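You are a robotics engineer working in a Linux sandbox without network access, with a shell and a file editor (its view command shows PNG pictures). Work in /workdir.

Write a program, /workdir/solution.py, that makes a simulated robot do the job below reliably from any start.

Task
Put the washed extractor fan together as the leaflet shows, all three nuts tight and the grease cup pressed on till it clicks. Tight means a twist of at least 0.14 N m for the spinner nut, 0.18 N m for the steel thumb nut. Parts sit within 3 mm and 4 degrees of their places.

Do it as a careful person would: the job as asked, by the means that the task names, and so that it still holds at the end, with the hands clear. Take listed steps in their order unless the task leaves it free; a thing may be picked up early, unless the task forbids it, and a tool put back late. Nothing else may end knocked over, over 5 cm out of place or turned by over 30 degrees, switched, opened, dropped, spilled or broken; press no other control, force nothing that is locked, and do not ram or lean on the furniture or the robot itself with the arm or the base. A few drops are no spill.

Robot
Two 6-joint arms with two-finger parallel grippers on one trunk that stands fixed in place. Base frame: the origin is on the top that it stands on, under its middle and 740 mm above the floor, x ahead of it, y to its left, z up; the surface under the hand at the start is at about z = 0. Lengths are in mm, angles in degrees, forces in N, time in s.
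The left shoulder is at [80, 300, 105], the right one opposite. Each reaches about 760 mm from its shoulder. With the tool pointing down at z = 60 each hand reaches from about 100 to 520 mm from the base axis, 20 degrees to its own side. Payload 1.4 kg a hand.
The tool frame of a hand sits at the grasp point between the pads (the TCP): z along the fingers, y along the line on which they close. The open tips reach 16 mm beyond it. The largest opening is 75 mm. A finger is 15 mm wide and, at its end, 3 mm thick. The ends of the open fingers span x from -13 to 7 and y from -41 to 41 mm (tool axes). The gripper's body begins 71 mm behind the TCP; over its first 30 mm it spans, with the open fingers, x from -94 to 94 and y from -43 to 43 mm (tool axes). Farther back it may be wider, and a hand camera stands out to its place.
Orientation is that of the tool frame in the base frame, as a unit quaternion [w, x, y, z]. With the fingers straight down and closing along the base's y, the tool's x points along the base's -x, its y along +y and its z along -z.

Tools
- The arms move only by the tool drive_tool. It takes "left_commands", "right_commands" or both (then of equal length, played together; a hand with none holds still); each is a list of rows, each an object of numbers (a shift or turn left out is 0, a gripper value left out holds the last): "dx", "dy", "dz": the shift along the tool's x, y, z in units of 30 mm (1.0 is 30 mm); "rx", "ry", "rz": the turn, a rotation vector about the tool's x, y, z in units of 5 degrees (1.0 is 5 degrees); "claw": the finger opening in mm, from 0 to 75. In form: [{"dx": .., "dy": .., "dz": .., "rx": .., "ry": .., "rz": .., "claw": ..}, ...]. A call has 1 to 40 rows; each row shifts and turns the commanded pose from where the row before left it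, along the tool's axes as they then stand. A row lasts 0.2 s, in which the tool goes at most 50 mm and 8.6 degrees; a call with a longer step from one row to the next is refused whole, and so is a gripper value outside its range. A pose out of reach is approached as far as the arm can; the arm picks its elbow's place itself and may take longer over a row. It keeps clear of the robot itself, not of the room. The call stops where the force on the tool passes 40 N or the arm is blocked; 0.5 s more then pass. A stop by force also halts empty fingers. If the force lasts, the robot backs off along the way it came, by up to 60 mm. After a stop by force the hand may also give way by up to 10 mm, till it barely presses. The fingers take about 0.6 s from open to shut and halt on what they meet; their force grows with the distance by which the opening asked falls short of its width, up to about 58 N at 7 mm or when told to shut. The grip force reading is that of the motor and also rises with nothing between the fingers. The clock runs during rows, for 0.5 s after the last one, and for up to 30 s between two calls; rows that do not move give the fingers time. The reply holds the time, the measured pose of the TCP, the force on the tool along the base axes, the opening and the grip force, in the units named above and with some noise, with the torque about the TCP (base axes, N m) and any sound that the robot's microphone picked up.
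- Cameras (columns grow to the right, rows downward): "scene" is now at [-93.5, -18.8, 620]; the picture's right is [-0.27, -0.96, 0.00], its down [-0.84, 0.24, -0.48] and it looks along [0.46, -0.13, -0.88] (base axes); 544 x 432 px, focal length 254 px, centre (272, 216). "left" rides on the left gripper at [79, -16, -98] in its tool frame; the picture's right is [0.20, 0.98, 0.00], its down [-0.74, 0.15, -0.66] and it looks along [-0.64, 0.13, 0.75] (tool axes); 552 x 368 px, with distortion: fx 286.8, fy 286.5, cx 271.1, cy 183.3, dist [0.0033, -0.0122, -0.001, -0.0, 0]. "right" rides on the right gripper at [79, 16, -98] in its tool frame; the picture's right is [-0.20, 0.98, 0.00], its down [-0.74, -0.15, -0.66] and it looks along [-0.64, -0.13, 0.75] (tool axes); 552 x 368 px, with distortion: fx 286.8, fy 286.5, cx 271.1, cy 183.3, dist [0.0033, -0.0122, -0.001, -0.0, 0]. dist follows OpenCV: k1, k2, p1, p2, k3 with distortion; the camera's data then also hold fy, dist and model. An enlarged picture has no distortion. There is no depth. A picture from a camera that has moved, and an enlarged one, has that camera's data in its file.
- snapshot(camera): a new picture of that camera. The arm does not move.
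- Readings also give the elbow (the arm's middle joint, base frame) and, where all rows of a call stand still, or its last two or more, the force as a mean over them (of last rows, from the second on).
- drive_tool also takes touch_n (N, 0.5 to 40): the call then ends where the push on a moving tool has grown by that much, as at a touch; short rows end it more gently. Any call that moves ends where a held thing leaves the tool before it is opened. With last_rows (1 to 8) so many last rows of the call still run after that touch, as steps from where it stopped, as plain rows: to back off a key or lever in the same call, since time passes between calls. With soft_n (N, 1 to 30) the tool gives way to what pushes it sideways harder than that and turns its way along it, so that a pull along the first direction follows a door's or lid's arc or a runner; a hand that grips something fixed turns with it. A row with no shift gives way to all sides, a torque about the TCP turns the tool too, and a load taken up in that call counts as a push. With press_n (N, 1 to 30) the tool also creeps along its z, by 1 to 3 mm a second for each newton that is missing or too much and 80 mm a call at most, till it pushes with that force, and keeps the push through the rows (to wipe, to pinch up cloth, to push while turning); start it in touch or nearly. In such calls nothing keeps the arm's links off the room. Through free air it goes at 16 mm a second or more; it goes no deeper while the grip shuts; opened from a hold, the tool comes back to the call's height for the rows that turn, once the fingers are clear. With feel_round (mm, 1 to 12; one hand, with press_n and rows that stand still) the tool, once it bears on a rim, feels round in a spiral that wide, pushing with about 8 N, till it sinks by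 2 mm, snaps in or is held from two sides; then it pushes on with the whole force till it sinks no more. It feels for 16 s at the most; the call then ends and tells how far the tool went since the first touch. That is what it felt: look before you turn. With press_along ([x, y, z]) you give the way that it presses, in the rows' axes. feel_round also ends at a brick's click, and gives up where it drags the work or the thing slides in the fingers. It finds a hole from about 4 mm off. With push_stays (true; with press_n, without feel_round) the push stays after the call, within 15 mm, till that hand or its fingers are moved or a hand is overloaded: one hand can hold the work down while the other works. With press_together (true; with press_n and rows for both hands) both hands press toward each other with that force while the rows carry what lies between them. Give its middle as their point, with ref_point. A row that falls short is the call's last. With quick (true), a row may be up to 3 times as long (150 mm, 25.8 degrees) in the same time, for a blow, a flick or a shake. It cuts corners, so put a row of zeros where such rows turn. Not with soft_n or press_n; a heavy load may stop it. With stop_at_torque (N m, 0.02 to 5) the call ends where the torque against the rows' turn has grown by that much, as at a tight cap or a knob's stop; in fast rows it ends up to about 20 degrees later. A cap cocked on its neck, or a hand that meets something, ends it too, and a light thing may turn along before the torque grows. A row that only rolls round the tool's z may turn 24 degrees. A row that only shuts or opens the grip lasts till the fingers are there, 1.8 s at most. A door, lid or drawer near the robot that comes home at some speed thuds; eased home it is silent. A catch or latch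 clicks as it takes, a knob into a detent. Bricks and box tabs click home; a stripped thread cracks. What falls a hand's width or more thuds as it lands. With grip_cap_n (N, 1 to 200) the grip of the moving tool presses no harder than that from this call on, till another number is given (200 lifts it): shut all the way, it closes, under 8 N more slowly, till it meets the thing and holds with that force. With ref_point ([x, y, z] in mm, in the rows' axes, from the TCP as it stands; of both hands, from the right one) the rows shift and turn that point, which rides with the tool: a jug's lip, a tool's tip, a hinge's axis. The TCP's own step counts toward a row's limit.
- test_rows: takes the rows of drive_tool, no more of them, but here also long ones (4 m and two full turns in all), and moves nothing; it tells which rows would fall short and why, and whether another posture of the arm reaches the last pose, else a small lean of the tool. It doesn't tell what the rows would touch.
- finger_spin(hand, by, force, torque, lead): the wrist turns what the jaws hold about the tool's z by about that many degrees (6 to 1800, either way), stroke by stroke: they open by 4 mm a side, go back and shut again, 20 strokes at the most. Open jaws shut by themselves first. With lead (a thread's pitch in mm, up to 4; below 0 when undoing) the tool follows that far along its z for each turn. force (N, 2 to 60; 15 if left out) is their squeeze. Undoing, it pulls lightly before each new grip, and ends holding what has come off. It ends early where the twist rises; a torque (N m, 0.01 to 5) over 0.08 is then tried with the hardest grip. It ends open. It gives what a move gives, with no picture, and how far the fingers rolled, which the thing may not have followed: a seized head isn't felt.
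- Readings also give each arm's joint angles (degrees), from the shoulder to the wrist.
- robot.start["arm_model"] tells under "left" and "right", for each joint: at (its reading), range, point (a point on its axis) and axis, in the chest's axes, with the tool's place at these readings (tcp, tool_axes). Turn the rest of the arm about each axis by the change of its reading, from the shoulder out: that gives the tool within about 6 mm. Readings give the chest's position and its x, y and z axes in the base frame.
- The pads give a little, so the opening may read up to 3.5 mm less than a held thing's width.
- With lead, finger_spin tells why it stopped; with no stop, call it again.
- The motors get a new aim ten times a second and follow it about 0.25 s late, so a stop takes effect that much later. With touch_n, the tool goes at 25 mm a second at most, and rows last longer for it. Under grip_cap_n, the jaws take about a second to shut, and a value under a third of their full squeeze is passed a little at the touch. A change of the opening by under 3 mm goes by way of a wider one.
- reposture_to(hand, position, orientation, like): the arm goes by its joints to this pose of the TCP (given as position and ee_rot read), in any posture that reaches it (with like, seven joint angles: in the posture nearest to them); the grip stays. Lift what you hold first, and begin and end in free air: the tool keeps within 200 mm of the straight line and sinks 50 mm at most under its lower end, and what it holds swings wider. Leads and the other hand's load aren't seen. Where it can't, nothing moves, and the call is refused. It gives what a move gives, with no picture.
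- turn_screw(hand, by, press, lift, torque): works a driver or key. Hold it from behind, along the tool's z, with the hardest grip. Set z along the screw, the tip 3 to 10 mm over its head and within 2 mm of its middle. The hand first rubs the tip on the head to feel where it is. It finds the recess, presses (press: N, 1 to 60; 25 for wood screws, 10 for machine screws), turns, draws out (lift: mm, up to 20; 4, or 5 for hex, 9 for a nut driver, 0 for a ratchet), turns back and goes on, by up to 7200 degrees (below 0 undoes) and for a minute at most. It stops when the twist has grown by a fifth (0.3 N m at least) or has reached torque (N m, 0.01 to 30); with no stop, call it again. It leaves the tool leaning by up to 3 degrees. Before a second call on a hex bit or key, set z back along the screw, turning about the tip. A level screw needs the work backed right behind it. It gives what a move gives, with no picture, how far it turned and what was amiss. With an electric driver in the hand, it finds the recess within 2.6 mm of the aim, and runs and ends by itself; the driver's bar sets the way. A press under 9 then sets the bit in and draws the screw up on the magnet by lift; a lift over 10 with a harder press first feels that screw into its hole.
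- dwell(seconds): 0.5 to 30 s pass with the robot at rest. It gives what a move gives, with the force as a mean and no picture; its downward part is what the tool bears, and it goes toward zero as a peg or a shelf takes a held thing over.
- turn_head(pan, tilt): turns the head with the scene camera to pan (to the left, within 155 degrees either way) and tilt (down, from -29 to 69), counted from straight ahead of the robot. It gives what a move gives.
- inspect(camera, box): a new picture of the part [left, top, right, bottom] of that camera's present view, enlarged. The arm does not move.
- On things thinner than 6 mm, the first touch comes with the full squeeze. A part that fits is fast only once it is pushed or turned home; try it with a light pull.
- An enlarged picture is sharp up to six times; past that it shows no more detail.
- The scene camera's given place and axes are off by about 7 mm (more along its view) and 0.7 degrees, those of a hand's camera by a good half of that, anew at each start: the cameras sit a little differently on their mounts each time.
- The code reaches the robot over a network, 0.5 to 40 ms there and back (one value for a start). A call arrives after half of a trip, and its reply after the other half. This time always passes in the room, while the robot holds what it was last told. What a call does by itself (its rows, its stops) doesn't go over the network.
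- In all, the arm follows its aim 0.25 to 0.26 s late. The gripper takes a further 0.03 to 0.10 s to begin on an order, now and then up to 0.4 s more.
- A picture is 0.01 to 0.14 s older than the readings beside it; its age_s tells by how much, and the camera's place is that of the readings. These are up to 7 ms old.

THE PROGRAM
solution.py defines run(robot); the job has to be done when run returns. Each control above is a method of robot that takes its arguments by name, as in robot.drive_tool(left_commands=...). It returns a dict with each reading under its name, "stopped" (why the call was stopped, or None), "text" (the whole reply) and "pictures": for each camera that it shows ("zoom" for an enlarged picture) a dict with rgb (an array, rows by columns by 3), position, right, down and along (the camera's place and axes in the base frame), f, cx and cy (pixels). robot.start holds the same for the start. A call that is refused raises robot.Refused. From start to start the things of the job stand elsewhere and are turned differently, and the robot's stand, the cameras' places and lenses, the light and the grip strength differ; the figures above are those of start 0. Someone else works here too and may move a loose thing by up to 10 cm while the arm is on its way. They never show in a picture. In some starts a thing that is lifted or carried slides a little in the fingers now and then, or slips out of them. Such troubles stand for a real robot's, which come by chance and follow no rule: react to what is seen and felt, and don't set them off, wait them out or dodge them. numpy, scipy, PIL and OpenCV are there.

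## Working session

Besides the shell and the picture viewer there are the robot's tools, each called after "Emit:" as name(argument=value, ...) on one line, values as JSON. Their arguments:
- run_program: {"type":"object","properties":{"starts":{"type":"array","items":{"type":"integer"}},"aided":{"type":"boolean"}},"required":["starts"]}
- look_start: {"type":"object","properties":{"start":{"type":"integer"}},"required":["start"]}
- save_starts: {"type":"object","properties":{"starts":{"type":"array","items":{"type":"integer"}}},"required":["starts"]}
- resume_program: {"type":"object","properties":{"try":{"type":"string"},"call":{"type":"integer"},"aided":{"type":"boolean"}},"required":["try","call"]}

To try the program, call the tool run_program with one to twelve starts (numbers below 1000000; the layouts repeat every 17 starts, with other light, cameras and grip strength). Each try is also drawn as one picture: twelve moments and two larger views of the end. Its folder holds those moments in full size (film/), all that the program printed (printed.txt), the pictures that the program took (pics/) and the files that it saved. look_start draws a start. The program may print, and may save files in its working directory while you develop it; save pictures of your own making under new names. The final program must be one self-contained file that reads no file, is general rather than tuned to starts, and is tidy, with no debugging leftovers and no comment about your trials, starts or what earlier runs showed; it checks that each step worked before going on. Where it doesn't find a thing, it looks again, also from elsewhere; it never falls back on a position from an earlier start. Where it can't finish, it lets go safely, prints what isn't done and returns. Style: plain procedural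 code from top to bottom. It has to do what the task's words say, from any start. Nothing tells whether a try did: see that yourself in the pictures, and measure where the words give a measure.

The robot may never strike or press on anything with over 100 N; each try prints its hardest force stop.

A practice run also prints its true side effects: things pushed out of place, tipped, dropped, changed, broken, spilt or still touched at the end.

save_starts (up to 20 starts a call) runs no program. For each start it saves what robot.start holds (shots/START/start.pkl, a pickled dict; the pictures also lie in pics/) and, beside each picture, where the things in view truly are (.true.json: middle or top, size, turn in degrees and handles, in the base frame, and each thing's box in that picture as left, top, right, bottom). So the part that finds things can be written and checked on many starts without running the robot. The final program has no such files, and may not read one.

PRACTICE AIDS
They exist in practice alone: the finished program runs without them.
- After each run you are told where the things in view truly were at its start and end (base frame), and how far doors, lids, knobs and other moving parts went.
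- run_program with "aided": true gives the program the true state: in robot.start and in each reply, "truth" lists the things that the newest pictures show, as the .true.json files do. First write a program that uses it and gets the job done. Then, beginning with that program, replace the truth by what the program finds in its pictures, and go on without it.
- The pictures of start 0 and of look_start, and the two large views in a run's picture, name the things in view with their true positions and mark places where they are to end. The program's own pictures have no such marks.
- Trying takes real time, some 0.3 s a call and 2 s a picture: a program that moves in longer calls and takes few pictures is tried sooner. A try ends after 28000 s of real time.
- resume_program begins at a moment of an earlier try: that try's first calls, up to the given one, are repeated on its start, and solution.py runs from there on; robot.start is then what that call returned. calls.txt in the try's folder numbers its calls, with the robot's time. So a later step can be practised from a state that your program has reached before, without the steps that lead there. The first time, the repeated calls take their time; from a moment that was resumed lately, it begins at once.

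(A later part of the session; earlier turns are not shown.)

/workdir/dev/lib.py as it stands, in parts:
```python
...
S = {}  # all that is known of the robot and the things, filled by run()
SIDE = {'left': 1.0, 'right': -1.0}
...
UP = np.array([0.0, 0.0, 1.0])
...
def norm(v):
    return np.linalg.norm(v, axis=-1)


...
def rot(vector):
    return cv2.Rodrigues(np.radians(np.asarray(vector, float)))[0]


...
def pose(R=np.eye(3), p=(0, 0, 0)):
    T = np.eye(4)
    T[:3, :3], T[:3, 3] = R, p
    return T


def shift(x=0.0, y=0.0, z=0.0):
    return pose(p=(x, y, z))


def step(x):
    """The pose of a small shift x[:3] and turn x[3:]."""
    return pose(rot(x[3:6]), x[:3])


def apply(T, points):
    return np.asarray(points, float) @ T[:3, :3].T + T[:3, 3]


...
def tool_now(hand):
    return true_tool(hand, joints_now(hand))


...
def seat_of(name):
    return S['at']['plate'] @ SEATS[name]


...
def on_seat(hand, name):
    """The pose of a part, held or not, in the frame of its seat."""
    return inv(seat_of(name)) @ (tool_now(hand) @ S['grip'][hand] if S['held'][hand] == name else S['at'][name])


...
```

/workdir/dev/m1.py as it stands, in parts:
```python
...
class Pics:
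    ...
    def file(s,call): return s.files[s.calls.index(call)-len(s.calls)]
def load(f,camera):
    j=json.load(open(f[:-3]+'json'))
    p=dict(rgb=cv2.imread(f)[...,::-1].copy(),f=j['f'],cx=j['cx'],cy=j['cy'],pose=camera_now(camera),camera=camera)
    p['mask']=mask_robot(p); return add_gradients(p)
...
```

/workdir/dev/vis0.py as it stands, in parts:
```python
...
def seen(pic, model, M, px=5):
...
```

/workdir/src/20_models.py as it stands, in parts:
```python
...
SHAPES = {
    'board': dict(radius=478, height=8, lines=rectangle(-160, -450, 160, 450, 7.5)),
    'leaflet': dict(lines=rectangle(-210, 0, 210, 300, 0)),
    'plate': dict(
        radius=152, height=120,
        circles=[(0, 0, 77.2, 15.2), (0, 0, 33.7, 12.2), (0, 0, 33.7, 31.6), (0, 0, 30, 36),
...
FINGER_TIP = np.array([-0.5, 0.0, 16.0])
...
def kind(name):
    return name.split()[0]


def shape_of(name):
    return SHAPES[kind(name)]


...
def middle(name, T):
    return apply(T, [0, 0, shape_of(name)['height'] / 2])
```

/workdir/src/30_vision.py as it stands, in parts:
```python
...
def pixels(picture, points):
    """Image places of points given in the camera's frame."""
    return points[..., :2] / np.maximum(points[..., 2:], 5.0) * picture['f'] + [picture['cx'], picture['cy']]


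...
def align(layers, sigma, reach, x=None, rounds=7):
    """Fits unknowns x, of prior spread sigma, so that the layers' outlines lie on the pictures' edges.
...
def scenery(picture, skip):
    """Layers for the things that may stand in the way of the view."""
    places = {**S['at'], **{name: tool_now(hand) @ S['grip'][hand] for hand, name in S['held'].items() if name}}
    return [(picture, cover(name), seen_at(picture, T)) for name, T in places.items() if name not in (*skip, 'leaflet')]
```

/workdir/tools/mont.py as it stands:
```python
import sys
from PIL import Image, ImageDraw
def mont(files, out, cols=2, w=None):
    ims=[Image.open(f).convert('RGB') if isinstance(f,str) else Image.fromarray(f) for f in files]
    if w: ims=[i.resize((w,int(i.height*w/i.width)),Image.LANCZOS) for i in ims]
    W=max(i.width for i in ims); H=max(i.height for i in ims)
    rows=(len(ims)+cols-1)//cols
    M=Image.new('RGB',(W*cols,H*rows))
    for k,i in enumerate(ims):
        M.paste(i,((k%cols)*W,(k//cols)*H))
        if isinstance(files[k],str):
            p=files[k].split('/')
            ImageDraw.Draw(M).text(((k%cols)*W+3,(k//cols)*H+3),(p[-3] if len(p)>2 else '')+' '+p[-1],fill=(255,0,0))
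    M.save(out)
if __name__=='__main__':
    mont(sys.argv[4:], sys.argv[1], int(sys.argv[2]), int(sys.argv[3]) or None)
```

```bash
cd /workdir/dev && cat > m2.py <<'EOF'
from m1 import *
NOM={'spacer':49,'wheel':70,'spinner':96.5,'cowl':65,'guard':120,'thumb':123,'cup':131}
def measure2(hand,name,reach,pictures,anchor=1,nuis=1.0,marksof=1,sig=1.2):
    held, plate, tool, pad = S['held'][hand] == name, S['at']['plate'], tool_now(hand), shift(z=10)
    part = seat_of(name) @ on_seat(hand, name)
    nudge=S['nudge']*anchor
    tool_at = lambda x: shift(*x[:3]-nudge) @ tool @ pose(rot(x[3:6]))
    part_at = lambda x: tool_at(x) @ pad @ step(x[6:12]) @ inv(tool @ pad) @ part if held else part @ step(x[6:12])
    top=next((n for n in ('guard','cowl') if n in S['fitted'] and n!=name),None) if marksof else None
    layers, others = [], []
    for p in pictures:
        eye = (lambda x: shift(*x[12:14]) @ inv(S['scene'])) if p['camera'] == 'scene' else (lambda x: inv(tool_at(x) @ S['mount'][hand]))
        layers += [(p, shape_of(name), lambda x, eye=eye: eye(x) @ part_at(x)), (p, SHAPES['plate'], lambda x, eye=eye: eye(x) @ plate)]
        if top: others.append((p,SHAPES[top],lambda x, eye=eye: eye(x) @ seat_of(top) @ step(x[14:20])))
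        others += scenery(p, ['plate', name, top])
    spread = [1.5, 0.5, 1.5, 2, 3, 2] if held else [1.5, 1.5, 3, 2, 2, 2]
    sigma=[sig]*3+[0.25]*3+spread+[nuis]*2+([0.8,0.8,0.3,0.15,0.15,0.5] if top else [])
    x, marks = align(layers + others, sigma, reach, np.r_[nudge,np.zeros(len(sigma)-3)], rounds=9)
    d=apply(tool_at(x), FINGER_TIP) - apply(tool, FINGER_TIP)
    S['errors'][hand][6:9] += d; S['nudge']=S['nudge']+d
    S['grip'][hand] = inv(tool_now(hand)) @ part_at(x)
    return x,layers+others
V={'old':dict(anchor=0,nuis=0.01,marksof=0),'anch':dict(marksof=0,nuis=0.01),'nuis':dict(marksof=0),'marks':dict()}
if __name__=='__main__':
  k,m=map(int,sys.argv[1].split('/')); res=[]
  for s in pickle.load(open('meas.pkl','rb'))[k::m]:
    name,hand=s['name'],s['hand']; states={}
    cal=pickle.load(open('../runs/%s/state/%d.pkl'%(s['run'],[int(l[1:].split()[0]) for l in open('../runs/%s/log.txt'%s['run']) if 'SAVE calib' in l][0]),'rb'))[0]['errors'][hand]
    for v in ['none']+list(V):
        states[v]=copy.deepcopy(s['S']); states[v]['nudge']=(s['S']['errors'][hand]-cal)[6:9]
    states['none']['errors'][hand]=cal.copy()
    for i,(st,(q,play)) in enumerate(zip(s['steps'],s['qs'])):
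        pics=None; t=st[4]; pl=t[-1]
        for v in states:
            S.clear(); S.update(states[v]); S['read'][hand+'_grip_width']=st[2]; S['q'][hand]=q; S['play'][hand]=play
            if pics is None: pics=[load(f,c) for f,c in zip(st[1][1:],(hand,hand,'scene'))]
            x=None
            if v!='none': x,_=measure2(hand,name,5 if i==0 else 3,pics,**V[v])
            states[v]=dict(S)
            est=middle(name,tool_now(hand)@S['grip'][hand])-apply(S['at']['plate'],60*UP)
            tr=min(t[:-1],key=lambda r:norm(r[:3]-pl[:3]-est),default=None) if len(t)>1 else None
            if tr is None: continue
            e=est-(tr[:3]-pl[:3]); e[2]=on_seat(hand,name)[2,3]-(tr[2]-NOM[kind(name)])
            res.append((s['run'],s['n'],kind(name),i,v,e,x,on_seat(hand,name)))
  pickle.dump(res,open('/tmp/m2_%d.pkl'%k,'wb'))
EOF
cat > m3.py <<'EOF'
import pickle,glob,numpy as np
np.set_printoptions(precision=2,suppress=True,linewidth=200)
R=[r for f in glob.glob('/tmp/m2_*.pkl') for r in pickle.load(open(f,'rb'))]
for k in ['spacer','wheel','spinner','cowl','guard','thumb','cup']:
    for v in dict.fromkeys(r[4] for r in R):
        E=np.array([r[5] for r in R if r[2]==k and r[4]==v and r[3]>=1 and np.abs(r[5]).max()<12]); l=np.hypot(E[:,0],E[:,1])
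        print('%-8s %-6s n %d  z mean %.2f sd %.2f min %.1f max %.1f | lat rms %.2f max %.1f'%(k,v,len(E),E[:,2].mean(),E[:,2].std(),E[:,2].min(),E[:,2].max(),np.sqrt((l**2).mean()),l.max()))
    print()
EOF
export OMP_NUM_THREADS=1 OPENBLAS_NUM_THREADS=1; (python3 m2.py 0/2 & python3 m2.py 1/2; wait) 2>&1 | tail -5; python3 m3.py
```

```text
spacer   none   n 35  z mean 0.37 sd 0.55 min -0.7 max 2.5 | lat rms 0.89 max 2.0
spacer   old    n 35  z mean -0.03 sd 0.55 min -1.1 max 2.0 | lat rms 0.59 max 1.3
spacer   anch   n 35  z mean -0.03 sd 0.55 min -1.1 max 2.0 | lat rms 0.59 max 1.3
spacer   nuis   n 35  z mean -0.04 sd 0.53 min -1.0 max 1.9 | lat rms 0.57 max 1.1
spacer   marks  n 35  z mean -0.04 sd 0.53 min -1.0 max 1.9 | lat rms 0.57 max 1.1

wheel    none   n 32  z mean 0.46 sd 0.85 min -0.7 max 3.9 | lat rms 4.92 max 6.3
wheel    old    n 32  z mean 0.06 sd 0.44 min -0.8 max 1.6 | lat rms 4.81 max 5.6
wheel    anch   n 32  z mean 0.07 sd 0.44 min -0.8 max 1.6 | lat rms 4.82 max 5.6
wheel    nuis   n 32  z mean 0.13 sd 0.43 min -0.8 max 1.7 | lat rms 4.80 max 5.5
wheel    marks  n 32  z mean 0.13 sd 0.43 min -0.8 max 1.7 | lat rms 4.80 max 5.5

spinner  none   n 31  z mean 0.14 sd 0.49 min -0.8 max 1.3 | lat rms 0.82 max 1.6
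spinner  old    n 31  z mean -0.51 sd 0.51 min -1.4 max 0.4 | lat rms 0.91 max 1.7
spinner  anch   n 31  z mean -0.50 sd 0.51 min -1.4 max 0.4 | lat rms 0.90 max 1.7
spinner  nuis   n 31  z mean -0.46 sd 0.49 min -1.3 max 0.4 | lat rms 0.94 max 1.8
spinner  marks  n 31  z mean -0.46 sd 0.49 min -1.3 max 0.4 | lat rms 0.94 max 1.8

cowl     none   n 56  z mean 0.98 sd 0.76 min -1.1 max 2.6 | lat rms 1.64 max 3.3
cowl     old    n 56  z mean 2.36 sd 2.03 min -0.8 max 5.4 | lat rms 2.95 max 4.9
cowl     anch   n 56  z mean 1.11 sd 1.28 min -0.9 max 4.4 | lat rms 2.15 max 4.4
cowl     nuis   n 56  z mean 1.14 sd 1.33 min -1.0 max 4.6 | lat rms 2.31 max 4.6
cowl     marks  n 56  z mean 1.14 sd 1.33 min -1.0 max 4.6 | lat rms 2.31 max 4.6

guard    none   n 28  z mean 0.48 sd 0.69 min -0.6 max 2.0 | lat rms 0.91 max 2.2
guard    old    n 28  z mean 0.18 sd 0.74 min -1.3 max 1.8 | lat rms 1.02 max 2.7
guard    anch   n 28  z mean 0.19 sd 0.63 min -1.1 max 1.7 | lat rms 0.95 max 2.6
guard    nuis   n 28  z mean 0.23 sd 0.63 min -1.1 max 2.0 | lat rms 0.98 max 2.7
guard    marks  n 28  z mean 0.22 sd 0.63 min -1.1 max 1.9 | lat rms 0.96 max 2.6

thumb    none   n 92  z mean 1.52 sd 1.28 min -2.9 max 5.1 | lat rms 2.23 max 4.3
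thumb    old    n 92  z mean 1.43 sd 2.25 min -4.1 max 5.4 | lat rms 2.73 max 5.9
thumb    anch   n 92  z mean 1.28 sd 1.33 min -2.3 max 3.5 | lat rms 2.26 max 4.4
thumb    nuis   n 92  z mean 1.25 sd 1.26 min -2.0 max 3.5 | lat rms 2.20 max 4.3
thumb    marks  n 92  z mean 0.81 sd 0.77 min -1.5 max 2.2 | lat rms 2.04 max 4.3

cup      none   n 24  z mean 0.40 sd 0.37 min -0.4 max 1.1 | lat rms 1.13 max 2.0
cup      old    n 24  z mean 0.56 sd 0.67 min -0.9 max 2.0 | lat rms 1.02 max 2.0
cup      anch   n 24  z mean 0.64 sd 0.39 min -0.2 max 1.6 | lat rms 1.11 max 2.0
cup      nuis   n 24  z mean 0.71 sd 0.46 min -0.3 max 1.6 | lat rms 0.95 max 1.5
cup      marks  n 24  z mean 0.35 sd 0.33 min -0.2 max 1.3 | lat rms 0.73 max 1.3
```

```bash
cd /workdir/dev && cat > m4.py <<'EOF'
import pickle,glob,sys,numpy as np
np.set_printoptions(precision=1,suppress=True,linewidth=200,sign=' ')
R=[r for f in glob.glob('/tmp/m2_*.pkl') for r in pickle.load(open(f,'rb'))]
k=sys.argv[1]; vs=sys.argv[2].split(','); lim=float(sys.argv[3])
for key in sorted(dict.fromkeys((r[0],r[1]) for r in R if r[2]==k)):
    rows={(r[3],r[4]):r[5] for r in R if (r[0],r[1])==key}
    if max(abs(e).max() for (i,v),e in rows.items() if v in vs)>lim:
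        print(key[0][2:].replace('_start','/'),' | '.join(' '.join('%s'%rows[i,v] for v in vs if (i,v) in rows) for i in (0,1)))
EOF
python3 m4.py cowl none,anch 1.8; echo; python3 m4.py thumb none,old,marks 2.6
```

```text
7/51 [-0.5  2.8  0.4] [-1.3  1.2  1.7] | [-0.5  1.5  0.6] [-1.3  0.3  1.7]
7/53 [-0.8 -0.2  1.2] [-2.1 -0.7  1.7] | [-1.7 -0.3  1. ] [-1.9  0.   0.5]
7/55 [-2.8  0.1  0.7] [-3.2 -0.9  1.8] | [-1.4  2.   0.4] [-1.3  0.5  0.1]
7/57 [-1.5  1.   1. ] [-2.2  1.2  1.1] | [-1.4 -0.3  1.1] [-1.8 -0.4  0.1]
7/59 [-1.4  1.9  1.6] [-1.5  0.2  1.3] | [-1.8  2.1  2.3] [-1.   0.7  0.7]
7/60 [-2.5  0.2  2. ] [-4.3 -0.9  3.3] | [-2.2  0.   1.3] [-2.8 -0.3  1.6]
7/61 [-0.8  0.   1.8] [-2.2 -0.8  2.1] | [-1.1  0.8  1.6] [-1.7  0.2  0.7]
7/63 [-2.4 -0.   1.4] [-2.4 -0.8  1.7] | [-2.4  0.7  1.4] [-2.2  0.2  0.4]
7/65 [-1.6  1.6  0.2] [-2.3  0.5  1. ] | [-0.4 -0.6  0.1] [-1.5 -0.1  0.8]
7/67 [-1.4 -0.9  1. ] [-3.1 -0.8  2.2] | [-0.8 -0.6  0.2] [-1.1  0.1 -0.9]
0/86 [-1.   0.8 -0.5] [-1.7 -0.2  1.1] | [-0.7  2.4 -0.7] [-1.   0.9  0.4]
0/87 [-1.9 -0.1  0.9] [-2.8 -0.5  1.4] | [-1.7 -0.4  1.4] [-2.7 -0.4  1.4]
0/89 [-2.6  0.6  2.1] [-2.6 -0.   1.7] | [-2.2  2.1  0.7] [-1.4  1.   0. ]
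0/95 [-0.1  1.3  0.9] [-2.3  0.   2.5] | [-0.7  0.5 -0.4] [-2.1 -0.6  0.6]
0/96 [-1.4  1.9  1.1] [-1.3  1.1  1. ] | [-1.   2.1  0.5] [-1.2  1.1  0.2]
0/97 [-1.2 -0.4  1.3] [-1.5 -0.7  2.1] | [-0.7 -0.2  1.6] [-0.7  0.3  0.2]
0/99 [-0.3 -0.9  0. ] [-1.1 -0.9  0.3] | [-1.3 -1.3 -0.5] [-2.3 -0.5  0.1]
1/101 [-1.4  0.8  0.1] [-3.2  0.6  2.2] | [-1.3  0.7 -0. ] [-1.8  1.1 -0.4]
1/102 [-1.   1.2  1.3] [-1.7  0.5  1.2] | [ 1.9  1.4  2. ] [-0.6  0.7  1.2]
1/109 [-1.2 -0.   0.5] [-2.4 -0.4  1.1] | [-0.5  0.8  0.5] [-2.5 -0.4  1.1]
1/111 [-2.4  0.2  0.9] [-4.2 -1.   3.2] | [-1.3  0.1  0.7] [-1.9  0.2 -0.3]
1/114 [-2.6 -0.3  2.3] [-2.6 -1.   1.9] | [-2.3  0.5  2.2] [-4.1 -1.5  3.9]
1/114 [-1.5  0.7  1.3] [-2.1 -0.1  1.1] | [-0.5  0.7  1.8] [-2.9 -1.7  4. ]
1/114 [ 0.1  0.2  0.9] [-1.6 -0.4  1. ] | [ 0.3  0.9  1.1] [-1.4  0.3  0.2]
1/114 [-1.8 -0.2  1.4] [-2.8 -0.9  1.8] | [-0.7  0.2  1. ] [-3.  -1.5  2.5]
1/114 [ 0.2 -0.5  1.4] [-1.6 -1.2  1.9] | [ 0.3  0.9  1.6] [-3.1 -1.2  4.4]
1/89 [-3.1  0.6  1.5] [-2.2 -0.6  1. ] | [-3.   1.2  1.7] [-1.1  0.4  0.1]
1/93 [-1.3  1.1  1.5] [-0.9  0.2  1.3] | [-1.9  1.3  1.9] [-1.4  1.2  1.2]

7/55 [-2.7 -0.4  1.6] [-3.2 -0.8  1.6] [-3.2 -0.9  1.3] | [-2.4 -0.6  2.2] [-3.1 -0.9  2.3] [-3.  -1.   1.7]
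7/55 [-2.1  0.1  1. ] [-1.  -0.2  0.5] [-1.6 -0.3  1. ] | [-2.9 -0.3  1.7] [-1.5 -0.4  1.7] [-2.2 -0.5  1.8]
7/63 [-3.   2.5  2. ] [-2.1  1.5  0.9] [-2.5  1.8  1.3] | [-3.1  2.8  1.5] [-2.1  1.7  0.5] [-2.8  2.3  0.7]
7/65 [ 0.6 -1.   1.8] [ 0.3 -0.3  2.1] [-0.8 -0.3  1.4] | [ 0.5 -1.1  2.4] [-0.2 -0.7  3. ] [-0.9 -0.7  2.1]
7/67 [-3.1  0.5  1.3] [-1.9  0.   0.6] [-2.2  0.1  0.5] | [-2.8  0.1  1.5] [-1.3 -0.3  0. ] [-1.7 -0.2  0.6]
0/86 [-2.4  2.3  0.9] [ 0.2  0.4 -0.5] [-0.6  0.5 -0. ] | [-3.   1.4  0.5] [ 0.  -0.5 -1. ] [-0.8 -0.3 -0.3]
0/87 [-3.2 -0.7  1.4] [-1.8 -0.7  0.2] [-2.8 -1.   1.2] | [-3.3 -0.3  1.1] [-1.9 -0.6 -0.3] [-2.7 -0.8  0.6]
0/93 [ 2.  -1.5  1. ] [ 0.3  0.4  1. ] [ 1.5  1.9  1.6] | [ 2.7 -1.4  1.7] [ 0.8  0.1  1.4] [ 1.7  1.   2. ]
0/93 [ 0.8 -2.1  3.5] [-0.3  0.3  0.9] [-0.4  0.9 -0.4] | [ 0.5 -1.5  5.1] [ 0.5  2.4  0.9] [-0.5  1.7  1.1]
0/95 [-2.1  2.   2.9] [-1.1  1.   1.3] [-1.8  0.8  1.8] | [-2.2  2.2  2.8] [-0.5  1.4  1. ] [-1.6  1.2  1.8]
0/97 [ 1.7 -1.7  2.8] [ 1.8 -1.6  1.9] [ 1.2 -1.8  1.6] | [ 1.9 -1.4  2.6] [ 2.2 -1.4  1.5] [ 1.5 -1.3  1.3]
1/101 [-3.3 -1.2  1.4] [-1.5 -0.8  0.2] [-2.4 -1.2  0.8] | [-2.5 -0.7  2.4] [-1.4 -0.7  1.3] [-1.4 -0.8  0.9]
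1/101 [-2.7 -0.6  2.1] [-1.4 -0.1  0.6] [-2.5 -0.4  1.6] | [-2.1 -0.   1.5] [-1.   0.1  0.1] [-1.8 -0.2  0.9]
1/102 [-1.3 -1.9  0.8] [-0.8 -1.9  0.6] [-1.  -2.2  1. ] | [-1.2 -2.6  1.7] [-1.2 -2.8  1.4] [-1.4 -3.   1.9]
1/109 [-3.7  0.2  2.7] [-1.8 -1.1  0.8] [-2.8 -1.   1.2] | [-3.7 -0.3  2.4] [-0.9 -1.1  0.7] [-1.7 -1.   1.1]
1/109 [-3.2  1.8  1.4] [-1.5  1.5  0.6] [-1.1  1.5  0.3] | [-3.7  2.1  0.9] [-2.1  1.4  0.6] [-1.4  1.4  0.1]
1/111 [-3.  -1.   2.9] [-3.3 -1.2  3. ] [-3.1 -1.   2.7] | [-2.4 -1.5  2.5] [-2.3 -1.5  2.5] [-2.2 -1.4  2.2]
1/111 [-3.6 -0.6  2.6] [-2.5 -0.1  1.6] [-2.8 -0.2  1.6] | [-2.7 -1.   2.6] [-1.2 -0.6  1.5] [-1.8 -0.8  1.6]
1/89 [-2.  -1.4  2.7] [-3.1 -1.1  2.5] [-2.8 -1.2  1.6] | [-2.4 -0.7  2.4] [-3.9 -0.3  2.9] [-3.  -0.3  1.3]
1/89 [-2.9 -0.4  2.5] [-5.2 -0.3  3.8] [-3.7 -0.4  1.2] | [-2.9 -0.6  2.5] [-5.4 -0.3  4.4] [-3.2 -0.4  1.3]
1/89 [-1.2 -1.1  2.2] [-4.6 -0.6  4.8] [-1.7 -0.8  1.1] | [-0.9 -1.   2.6] [-4.5 -0.3  5.1] [-1.4 -0.5  1.2]
1/89 [-2.   0.7  1.9] [-4.9  0.5  4.3] [-2.7  0.5  0.9] | [-1.1  0.8  2.5] [-4.   0.8  4.9] [-1.3  0.6  1.1]
1/89 [-1.8  0.3  2.4] [-4.1  0.3  4.4] [-2.3  0.2  1.4] | [-1.2  0.7  2.5] [-3.7  0.7  4.5] [-1.6  0.5  1.3]
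1/98 [-1.8  0.6 -2.2] [-2.   0.7 -3.3] [-2.8  0.8 -2.4] | [-2.2  0.5 -2.2] [-2.2  0.6 -3. ] [-3.1  0.7 -1.5]
```

```bash
cd /workdir/dev && cat > m5.py <<'EOF'
# scan the model sizes: converge the grip on the close picture alone, compare with the truth
from m2 import *
k=sys.argv[1]; base=copy.deepcopy(SHAPES[k]); data=[]; seen=set()
for s in pickle.load(open('meas.pkl','rb')):
    if kind(s['name'])==k and (s['run'],s['name']) not in seen: data.append(s); seen.add((s['run'],s['name']))
def thumb(r,h=3.25,lo=5.6): return dict(base,circles=[(0,0,r,lo),(0,0,r,16),(0,0,h,16),(0,0,h,0),(0,0,7,0),(0,0,7,lo)],walls=[(0,0,r,lo,16),(0,0,7,0,lo)],solids=[(0,0,-9,r,lo,16),(0,0,-9,7,0,16)])
variants=eval(sys.argv[2]); res={i:[] for i in range(len(variants))}
for s in data:
    name,hand=s['name'],s['hand']; st,(q,play)=s['steps'][0],s['qs'][0]; t=st[4]; pl=t[-1]
    S.clear(); S.update(copy.deepcopy(s['S'])); S['read'][hand+'_grip_width']=st[2]; S['q'][hand]=q; S['play'][hand]=play; S['nudge']=np.zeros(3)
    pics=[load(f,c) for f,c in zip(st[1][1:],(hand,hand,'scene'))]
    SHAPES[k]=base; measure2(hand,name,5,pics[:2]); g0=S['grip'][hand]
    est=middle(name,tool_now(hand)@g0)-apply(S['at']['plate'],60*UP)
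    if len(t)<2: continue
    tr=min(t[:-1],key=lambda r:norm(r[:3]-pl[:3]-est))
    for i,v in enumerate(variants):
        pad=shift(z=10); moved=lambda x: pad@step(x)@inv(pad)@g0; eye=inv(S['mount'][hand])
        x,marks=align([(pics[0],v,lambda x: eye@moved(x))],[8,2,8,1.5,3,2],1.5,rounds=7)
        S['grip'][hand]=moved(x)
        e=middle(name,tool_now(hand)@S['grip'][hand])-apply(S['at']['plate'],60*UP)-(tr[:3]-pl[:3]); e[2]=on_seat(hand,name)[2,3]-(tr[2]-NOM[k])
        res[i].append([*(tool_now(hand)[:3,:3].T@e),middle(name,S['grip'][hand])[1]*SIDE[hand],marks[0][0],marks[0][2].mean()])
for i in res:
    E=np.array(res[i]); E=E[abs(E[:,:3]).max(1)<10]; print(i,len(E),'mean',E.mean(0),'sd',E.std(0))
EOF
export OMP_NUM_THREADS=1 OPENBLAS_NUM_THREADS=1; sed -i "s/'spinner':96.5/'spinner':96/" m2.py
(python3 m5.py thumb "[base,thumb(12.85),thumb(13),thumb(12.85,3.1),thumb(12.85,3.4),thumb(12.85,3.25,6),thumb(12.85,3.25,5.2)]" > /tmp/a.txt &  for k in spacer wheel spinner cowl guard cup; do echo $k; python3 m5.py $k "[base]"; done; wait; cat /tmp/a.txt) 2>&1 | tail -30
```

```text
spacer
0 35 mean [ 0.   -0.1  -0.04  0.02  0.92 46.02] sd [0.5  0.43 0.6  0.07 0.03 6.3 ]
wheel
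0 32 mean [  0.51  -0.64  -0.02  -0.12   0.86 141.76] sd [ 3.05  3.68  0.72  0.13  0.03 18.08]
spinner
0 31 mean [-0.41 -0.    0.99  0.1   0.9  41.39] sd [0.47 0.4  0.51 0.08 0.04 7.22]
cowl
0 30 mean [ 1.1  -0.04 -0.88 -0.28  0.95 78.61] sd [ 1.38  1.03  1.18 79.86  0.03 23.23]
guard
0 28 mean [ -0.06  -0.09  -0.13   0.04   0.79 270.55] sd [ 0.9   0.63  0.79  0.16  0.06 70.74]
cup
0 24 mean [ 0.33  0.02 -0.24 -0.06  0.94 94.87] sd [ 0.52  0.71  0.35  0.08  0.03 12.28]
0 50 mean [ 1.46 -0.03 -1.61 -0.32  0.92 33.62] sd [1.16 0.86 1.04 0.17 0.05 4.81]
1 50 mean [ 0.96 -0.02 -0.94 -0.22  0.91 33.22] sd [1.25 0.83 1.17 0.19 0.05 4.76]
2 50 mean [ 0.46 -0.01 -0.28 -0.14  0.9  32.61] sd [1.34 0.8  1.31 0.22 0.05 4.65]
3 50 mean [ 0.88  0.   -0.83 -0.2   0.89 31.36] sd [1.28 0.83 1.19 0.2  0.05 4.54]
4 50 mean [ 1.04 -0.02 -1.06 -0.24  0.93 33.78] sd [1.22 0.83 1.15 0.17 0.05 5.48]
5 50 mean [ 1.97 -0.01 -2.12 -0.43  0.9  31.98] sd [1.31 0.91 1.13 0.23 0.05 4.62]
6 50 mean [ 0.01 -0.03  0.16 -0.05  0.92 32.01] sd [1.29 0.78 1.26 0.22 0.05 4.27]
```

```bash
cd /workdir/dev && cat > m6.py <<'EOF'
from m2 import *
ims=[]; seen=set()
for s in pickle.load(open('meas.pkl','rb')):
    if s['name']=='thumb 1' and s['run'] not in seen and len(ims)<12:
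        seen.add(s['run']); name,hand=s['name'],s['hand']; st,(q,play)=s['steps'][0],s['qs'][0]
        S.clear(); S.update(copy.deepcopy(s['S'])); S['q'][hand]=q
        P=Pics(s['run']); p=load(P.file(s['n']),hand)
        u,v=pixels(p,apply(inv(S['mount'][hand]),middle(name,S['grip'][hand]))); w=p['f']*19/140
        M=np.array([[190/w,0,190-u*190/w],[0,190/w,165-v*190/w]]); ims.append(cv2.warpAffine(p['rgb'],M,(380,330),flags=cv2.INTER_CUBIC))
cv2.imwrite('/tmp/th.jpg',np.vstack([np.hstack(ims[i:i+4]) for i in (0,4,8)])[...,::-1])
EOF
python3 m6.py
```

```text
(no output)
```

View /tmp/th.jpg

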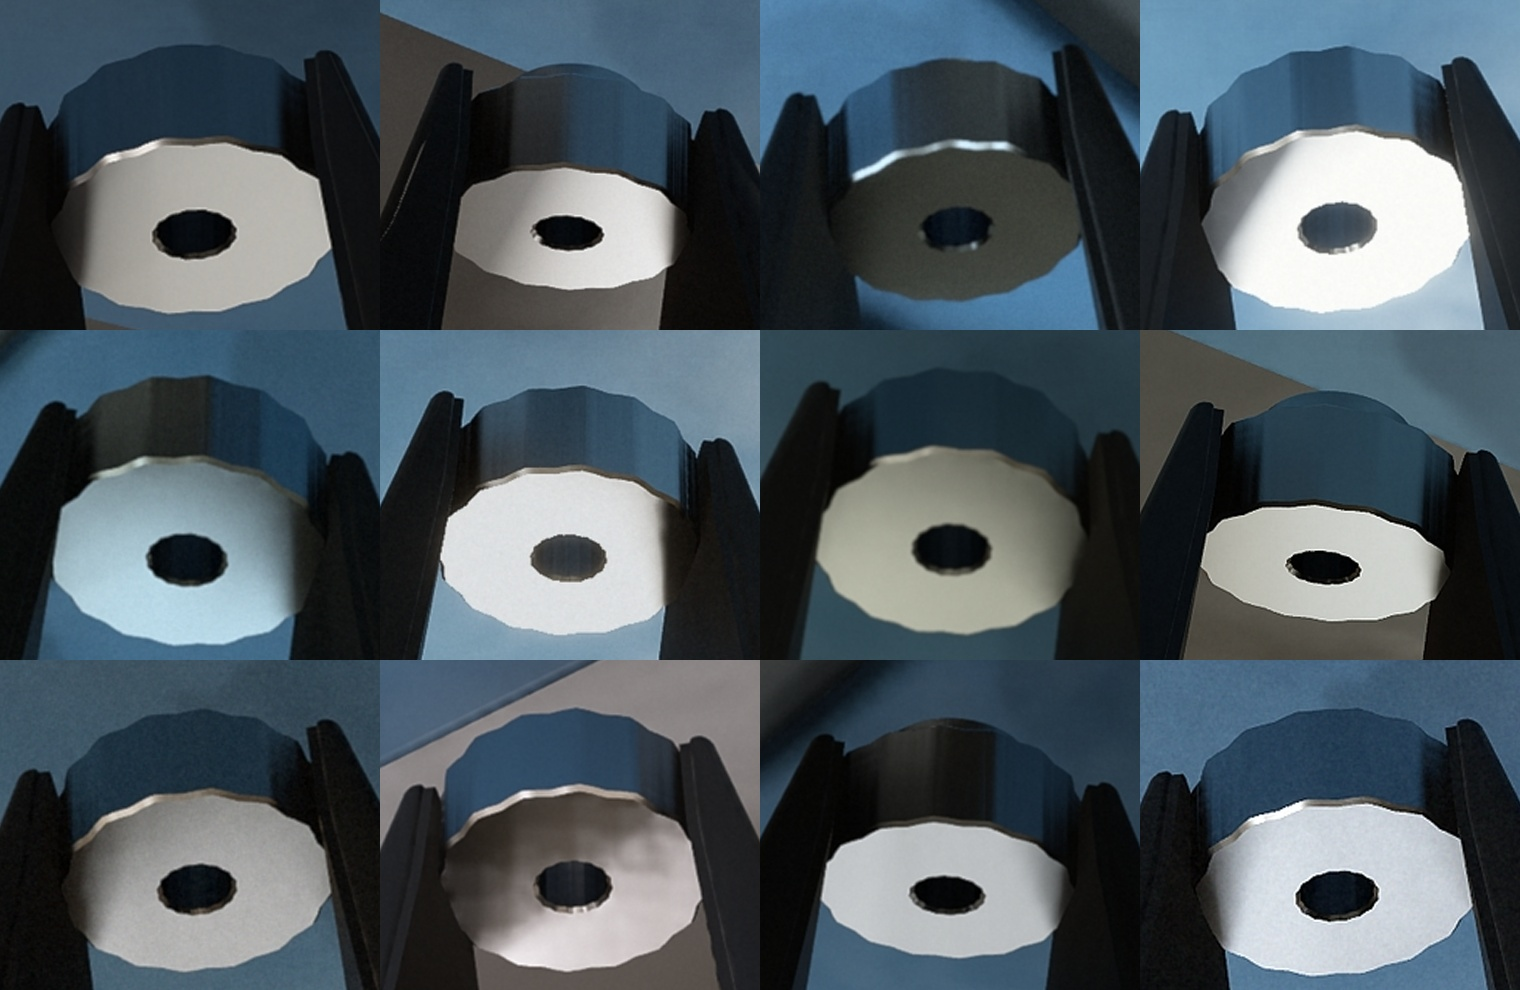

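```bash
cd /workdir/dev && python3 - <<'EOF'
s=open('m5.py').read()
s=s.replace("variants=eval","""def th2(r,rt,zc,lo,h=3.35): return dict(base,circles=[(0,0,r,lo),(0,0,r,zc),(0,0,rt,16),(0,0,h,16),(0,0,h,0),(0,0,7,0),(0,0,7,lo)],walls=[(0,0,r,lo,zc),(0,0,7,0,lo)],solids=[(0,0,-9,r,lo,zc),(0,0,-9,rt,lo,16),(0,0,-9,7,0,16)])
def sp(r,r2,z2,r3,z3,z0=0.6): return dict(base,circles=[(0,0,r,z0),(0,0,r2,z2),(0,0,r3,z3),(0,0,4.1,z0)],walls=[(0,0,r,z0,14)],solids=[(0,0,-9,r-.15,z0,z2),(0,0,-9,r3,z0,z3)])
def cw(r0,r1,ri,w=80.8): return dict(base,circles=[(0,0,r0,0),(0,0,r1,90),(0,0,ri,90)],walls=[(0,0,w,2,88)],solids=[(0,0,78.5,80,0,90)])
variants=eval""")
open('m5.py','w').write(s)
EOF
export OMP_NUM_THREADS=1 OPENBLAS_NUM_THREADS=1
(python3 m5.py thumb "[th2(12.8,12.5,15.4,5.4),th2(12.8,12.3,15.4,5.4),th2(12.8,12.7,15.4,5.4),th2(12.9,12.5,15.5,5.4),th2(12.8,12.5,15.4,5.6),th2(12.8,12.5,15.4,5.2),th2(13,12.5,15.4,5.6),th2(12.6,12.3,15.4,5.0),thumb(12.7,3.35,5.0),thumb(12.55,3.35,4.8)]" > /tmp/a.txt &  python3 m5.py spinner "[base,sp(14.95,14.75,15.3,10.1,20.1),sp(14.8,14.6,15.2,10,20.2),sp(14.95,14.75,15,10.1,20),sp(14.8,14.75,15.3,10.1,20.4)]"; echo;  python3 m5.py cowl "[base,cw(80.5,80,78.5),cw(80,80.5,79),cw(80,80.3,78.8),cw(79,80,78.5),cw(81,80,78.5),cw(80,80.5,78.5)]"; wait; echo; cat /tmp/a.txt) 2>&1 | tail -30
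```

```text
0 31 mean [-0.41 -0.    0.99  0.1   0.9  41.39] sd [0.47 0.4  0.51 0.08 0.04 7.22]
1 31 mean [-0.12 -0.02  0.42  0.03  0.87 36.5 ] sd [0.44 0.4  0.54 0.06 0.06 6.51]
2 31 mean [ 0.37 -0.04 -0.16 -0.06  0.9  40.29] sd [0.46 0.44 0.5  0.08 0.04 7.13]
3 31 mean [ 0.06 -0.03  0.05 -0.02  0.9  41.09] sd [0.45 0.43 0.52 0.08 0.04 7.05]
4 31 mean [-0.06 -0.01  0.61  0.04  0.91 41.81] sd [0.48 0.42 0.51 0.09 0.03 7.18]

0 30 mean [ 1.1  -0.04 -0.88 -0.28  0.95 78.61] sd [ 1.38  1.03  1.18 79.86  0.03 23.23]
1 30 mean [ 0.29 -0.01 -0.19 -0.11  0.96 79.59] sd [ 1.2   0.91  1.01 79.93  0.03 23.78]
2 30 mean [ 1.15 -0.11 -0.96 -0.31  0.95 77.6 ] sd [ 1.46  1.    1.27 79.96  0.03 24.09]
3 30 mean [ 1.18 -0.09 -0.98 -0.31  0.95 78.17] sd [ 1.4   1.01  1.19 79.93  0.03 23.69]
4 30 mean [ 1.21 -0.1  -1.02 -0.27  0.96 72.99] sd [ 1.65  0.98  1.44 79.97  0.03 18.37]
5 30 mean [-0.35  0.01  0.44  0.04  0.93 75.1 ] sd [ 1.29  0.83  1.15 80.05  0.04 22.34]
6 30 mean [ 0.78 -0.02 -0.46 -0.22  0.95 79.14] sd [ 0.91  0.96  0.81 79.87  0.03 19.57]

0 50 mean [ 1.34 -0.03 -1.7  -0.34  0.89 36.62] sd [1.03 0.87 0.97 0.13 0.05 4.65]
1 50 mean [ 1.45 -0.04 -1.98 -0.36  0.89 36.2 ] sd [1.01 0.88 0.92 0.13 0.05 4.79]
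2 50 mean [ 1.16 -0.02 -1.34 -0.27  0.9  34.53] sd [1.09 0.84 1.04 0.15 0.04 4.44]
3 50 mean [ 0.99 -0.04 -1.33 -0.26  0.89 36.41] sd [1.08 0.83 1.03 0.15 0.05 4.8 ]
4 50 mean [ 1.78 -0.03 -2.2  -0.41  0.89 37.19] sd [0.99 0.91 0.93 0.12 0.05 4.27]
5 50 mean [ 0.86 -0.04 -1.15 -0.26  0.89 35.59] sd [1.08 0.83 1.07 0.16 0.05 4.95]
6 50 mean [ 1.25 -0.03 -1.64 -0.31  0.89 36.03] sd [1.06 0.86 1.01 0.14 0.05 4.27]
7 50 mean [ 1.06 -0.04 -1.52 -0.29  0.89 35.  ] sd [1.02 0.85 0.97 0.14 0.05 5.08]
8 50 mean [ 0.16 -0.03 -0.14 -0.08  0.93 32.41] sd [1.18 0.79 1.12 0.19 0.05 4.69]
9 50 mean [ 0.35 -0.04 -0.46 -0.12  0.92 32.23] sd [1.1  0.79 1.05 0.18 0.05 4.97]
```

```bash
cd /workdir && python3 tools/mont.py /tmp/m.jpg 1 1600 runs/031_start114/dbg/0562*measurecowl.jpg runs/031_start114/dbg/0568*measurecowl.jpg
```

```text
(no output)
```

View /tmp/m.jpg

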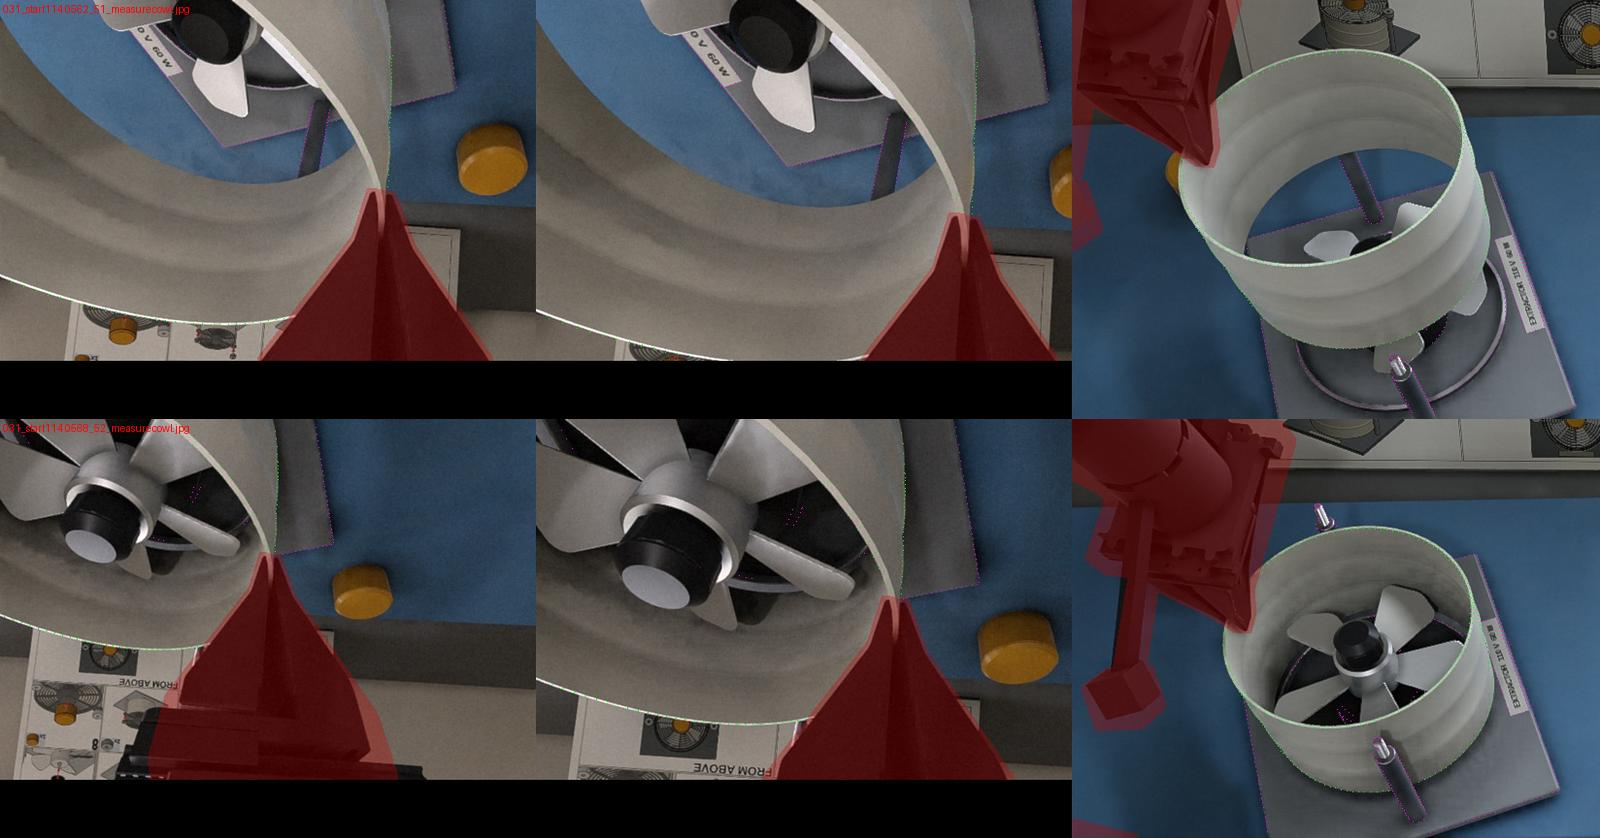

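```bash
cd /workdir/dev && python3 - <<'EOF'
s=open('m5.py').read()
s=s.replace("variants=eval","""def c2(ri,ro,w=81): return dict(base,circles=[(0,0,r,z) for r in (ri,ro) for z in (0,90)],walls=[(0,0,w,2,88)] if w else [],solids=[(0,0,ri,ro,0,90)])
variants=eval""")
s=s.replace("middle(name,S['grip'][hand])[1]*SIDE[hand]","abs(middle(name,S['grip'][hand])[1]) if k=='cowl' else middle(name,S['grip'][hand])[1]*SIDE[hand]")
open('m5.py','w').write(s)
EOF
export OMP_NUM_THREADS=1 OPENBLAS_NUM_THREADS=1
(python3 m5.py cowl "[c2(78.5,80),c2(78,80),c2(78,80.5),c2(78.5,80.5),c2(78.5,81),c2(79,81),c2(78,81)]" > /tmp/a.txt &  python3 m5.py cowl "[c2(78,80.5,0),c2(78,80.5,81.5),c2(78.5,80.5,0),c2(78.5,80.5,81.5),c2(78.25,80.5),c2(78,80,0),c2(78.5,81,0)]"; wait; echo; cat /tmp/a.txt) 2>&1 | tail -30
```

```text
0 30 mean [-0.72  0.26  0.46 79.62  0.84 90.34] sd [ 0.98  1.03  1.2   0.47  0.05 17.57]
1 30 mean [-0.44 -0.13  0.5  80.22  0.82 91.14] sd [ 0.79  0.79  1.14  0.47  0.05 17.  ]
2 30 mean [  0.24  -0.13  -0.42  80.06   0.95 119.43] sd [ 0.85  0.83  0.98  0.42  0.04 27.2 ]
3 30 mean [  0.19  -0.23  -0.22  80.29   0.92 122.  ] sd [ 0.81  0.76  0.99  0.45  0.04 24.88]
4 30 mean [ -0.12   0.01  -0.08  79.96   0.89 102.37] sd [ 0.87  0.87  1.02  0.43  0.05 23.62]
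5 30 mean [  0.23   0.01  -0.44  79.71   0.91 106.44] sd [ 0.87  1.05  1.13  0.5   0.04 22.13]
6 30 mean [ -0.77  -0.01   0.65  80.14   0.86 101.19] sd [ 0.86  0.79  1.06  0.47  0.04 19.24]

0 30 mean [  0.62  -0.03  -0.89  79.86   0.92 126.04] sd [ 0.8   0.95  0.9   0.46  0.04 23.26]
1 30 mean [  0.27   0.02  -0.42  79.86   0.9  110.23] sd [ 0.82  0.95  1.05  0.47  0.04 20.11]
2 30 mean [-0.57  0.14  0.41 79.81  0.83 94.33] sd [ 0.91  0.93  1.18  0.45  0.05 17.26]
3 30 mean [  0.26  -0.09  -0.49  80.06   0.93 124.16] sd [ 0.84  0.82  0.93  0.41  0.04 26.73]
4 30 mean [ -0.82   0.07   0.63  80.03   0.86 105.65] sd [ 0.93  0.8   1.06  0.45  0.05 20.63]
5 30 mean [  0.02  -0.23  -0.15  80.35   0.91 129.93] sd [ 0.85  0.7   0.95  0.4   0.04 26.53]
6 30 mean [ -1.29   0.18   1.08  79.92   0.8  101.47] sd [ 1.    0.87  1.1   0.55  0.03 16.55]
```

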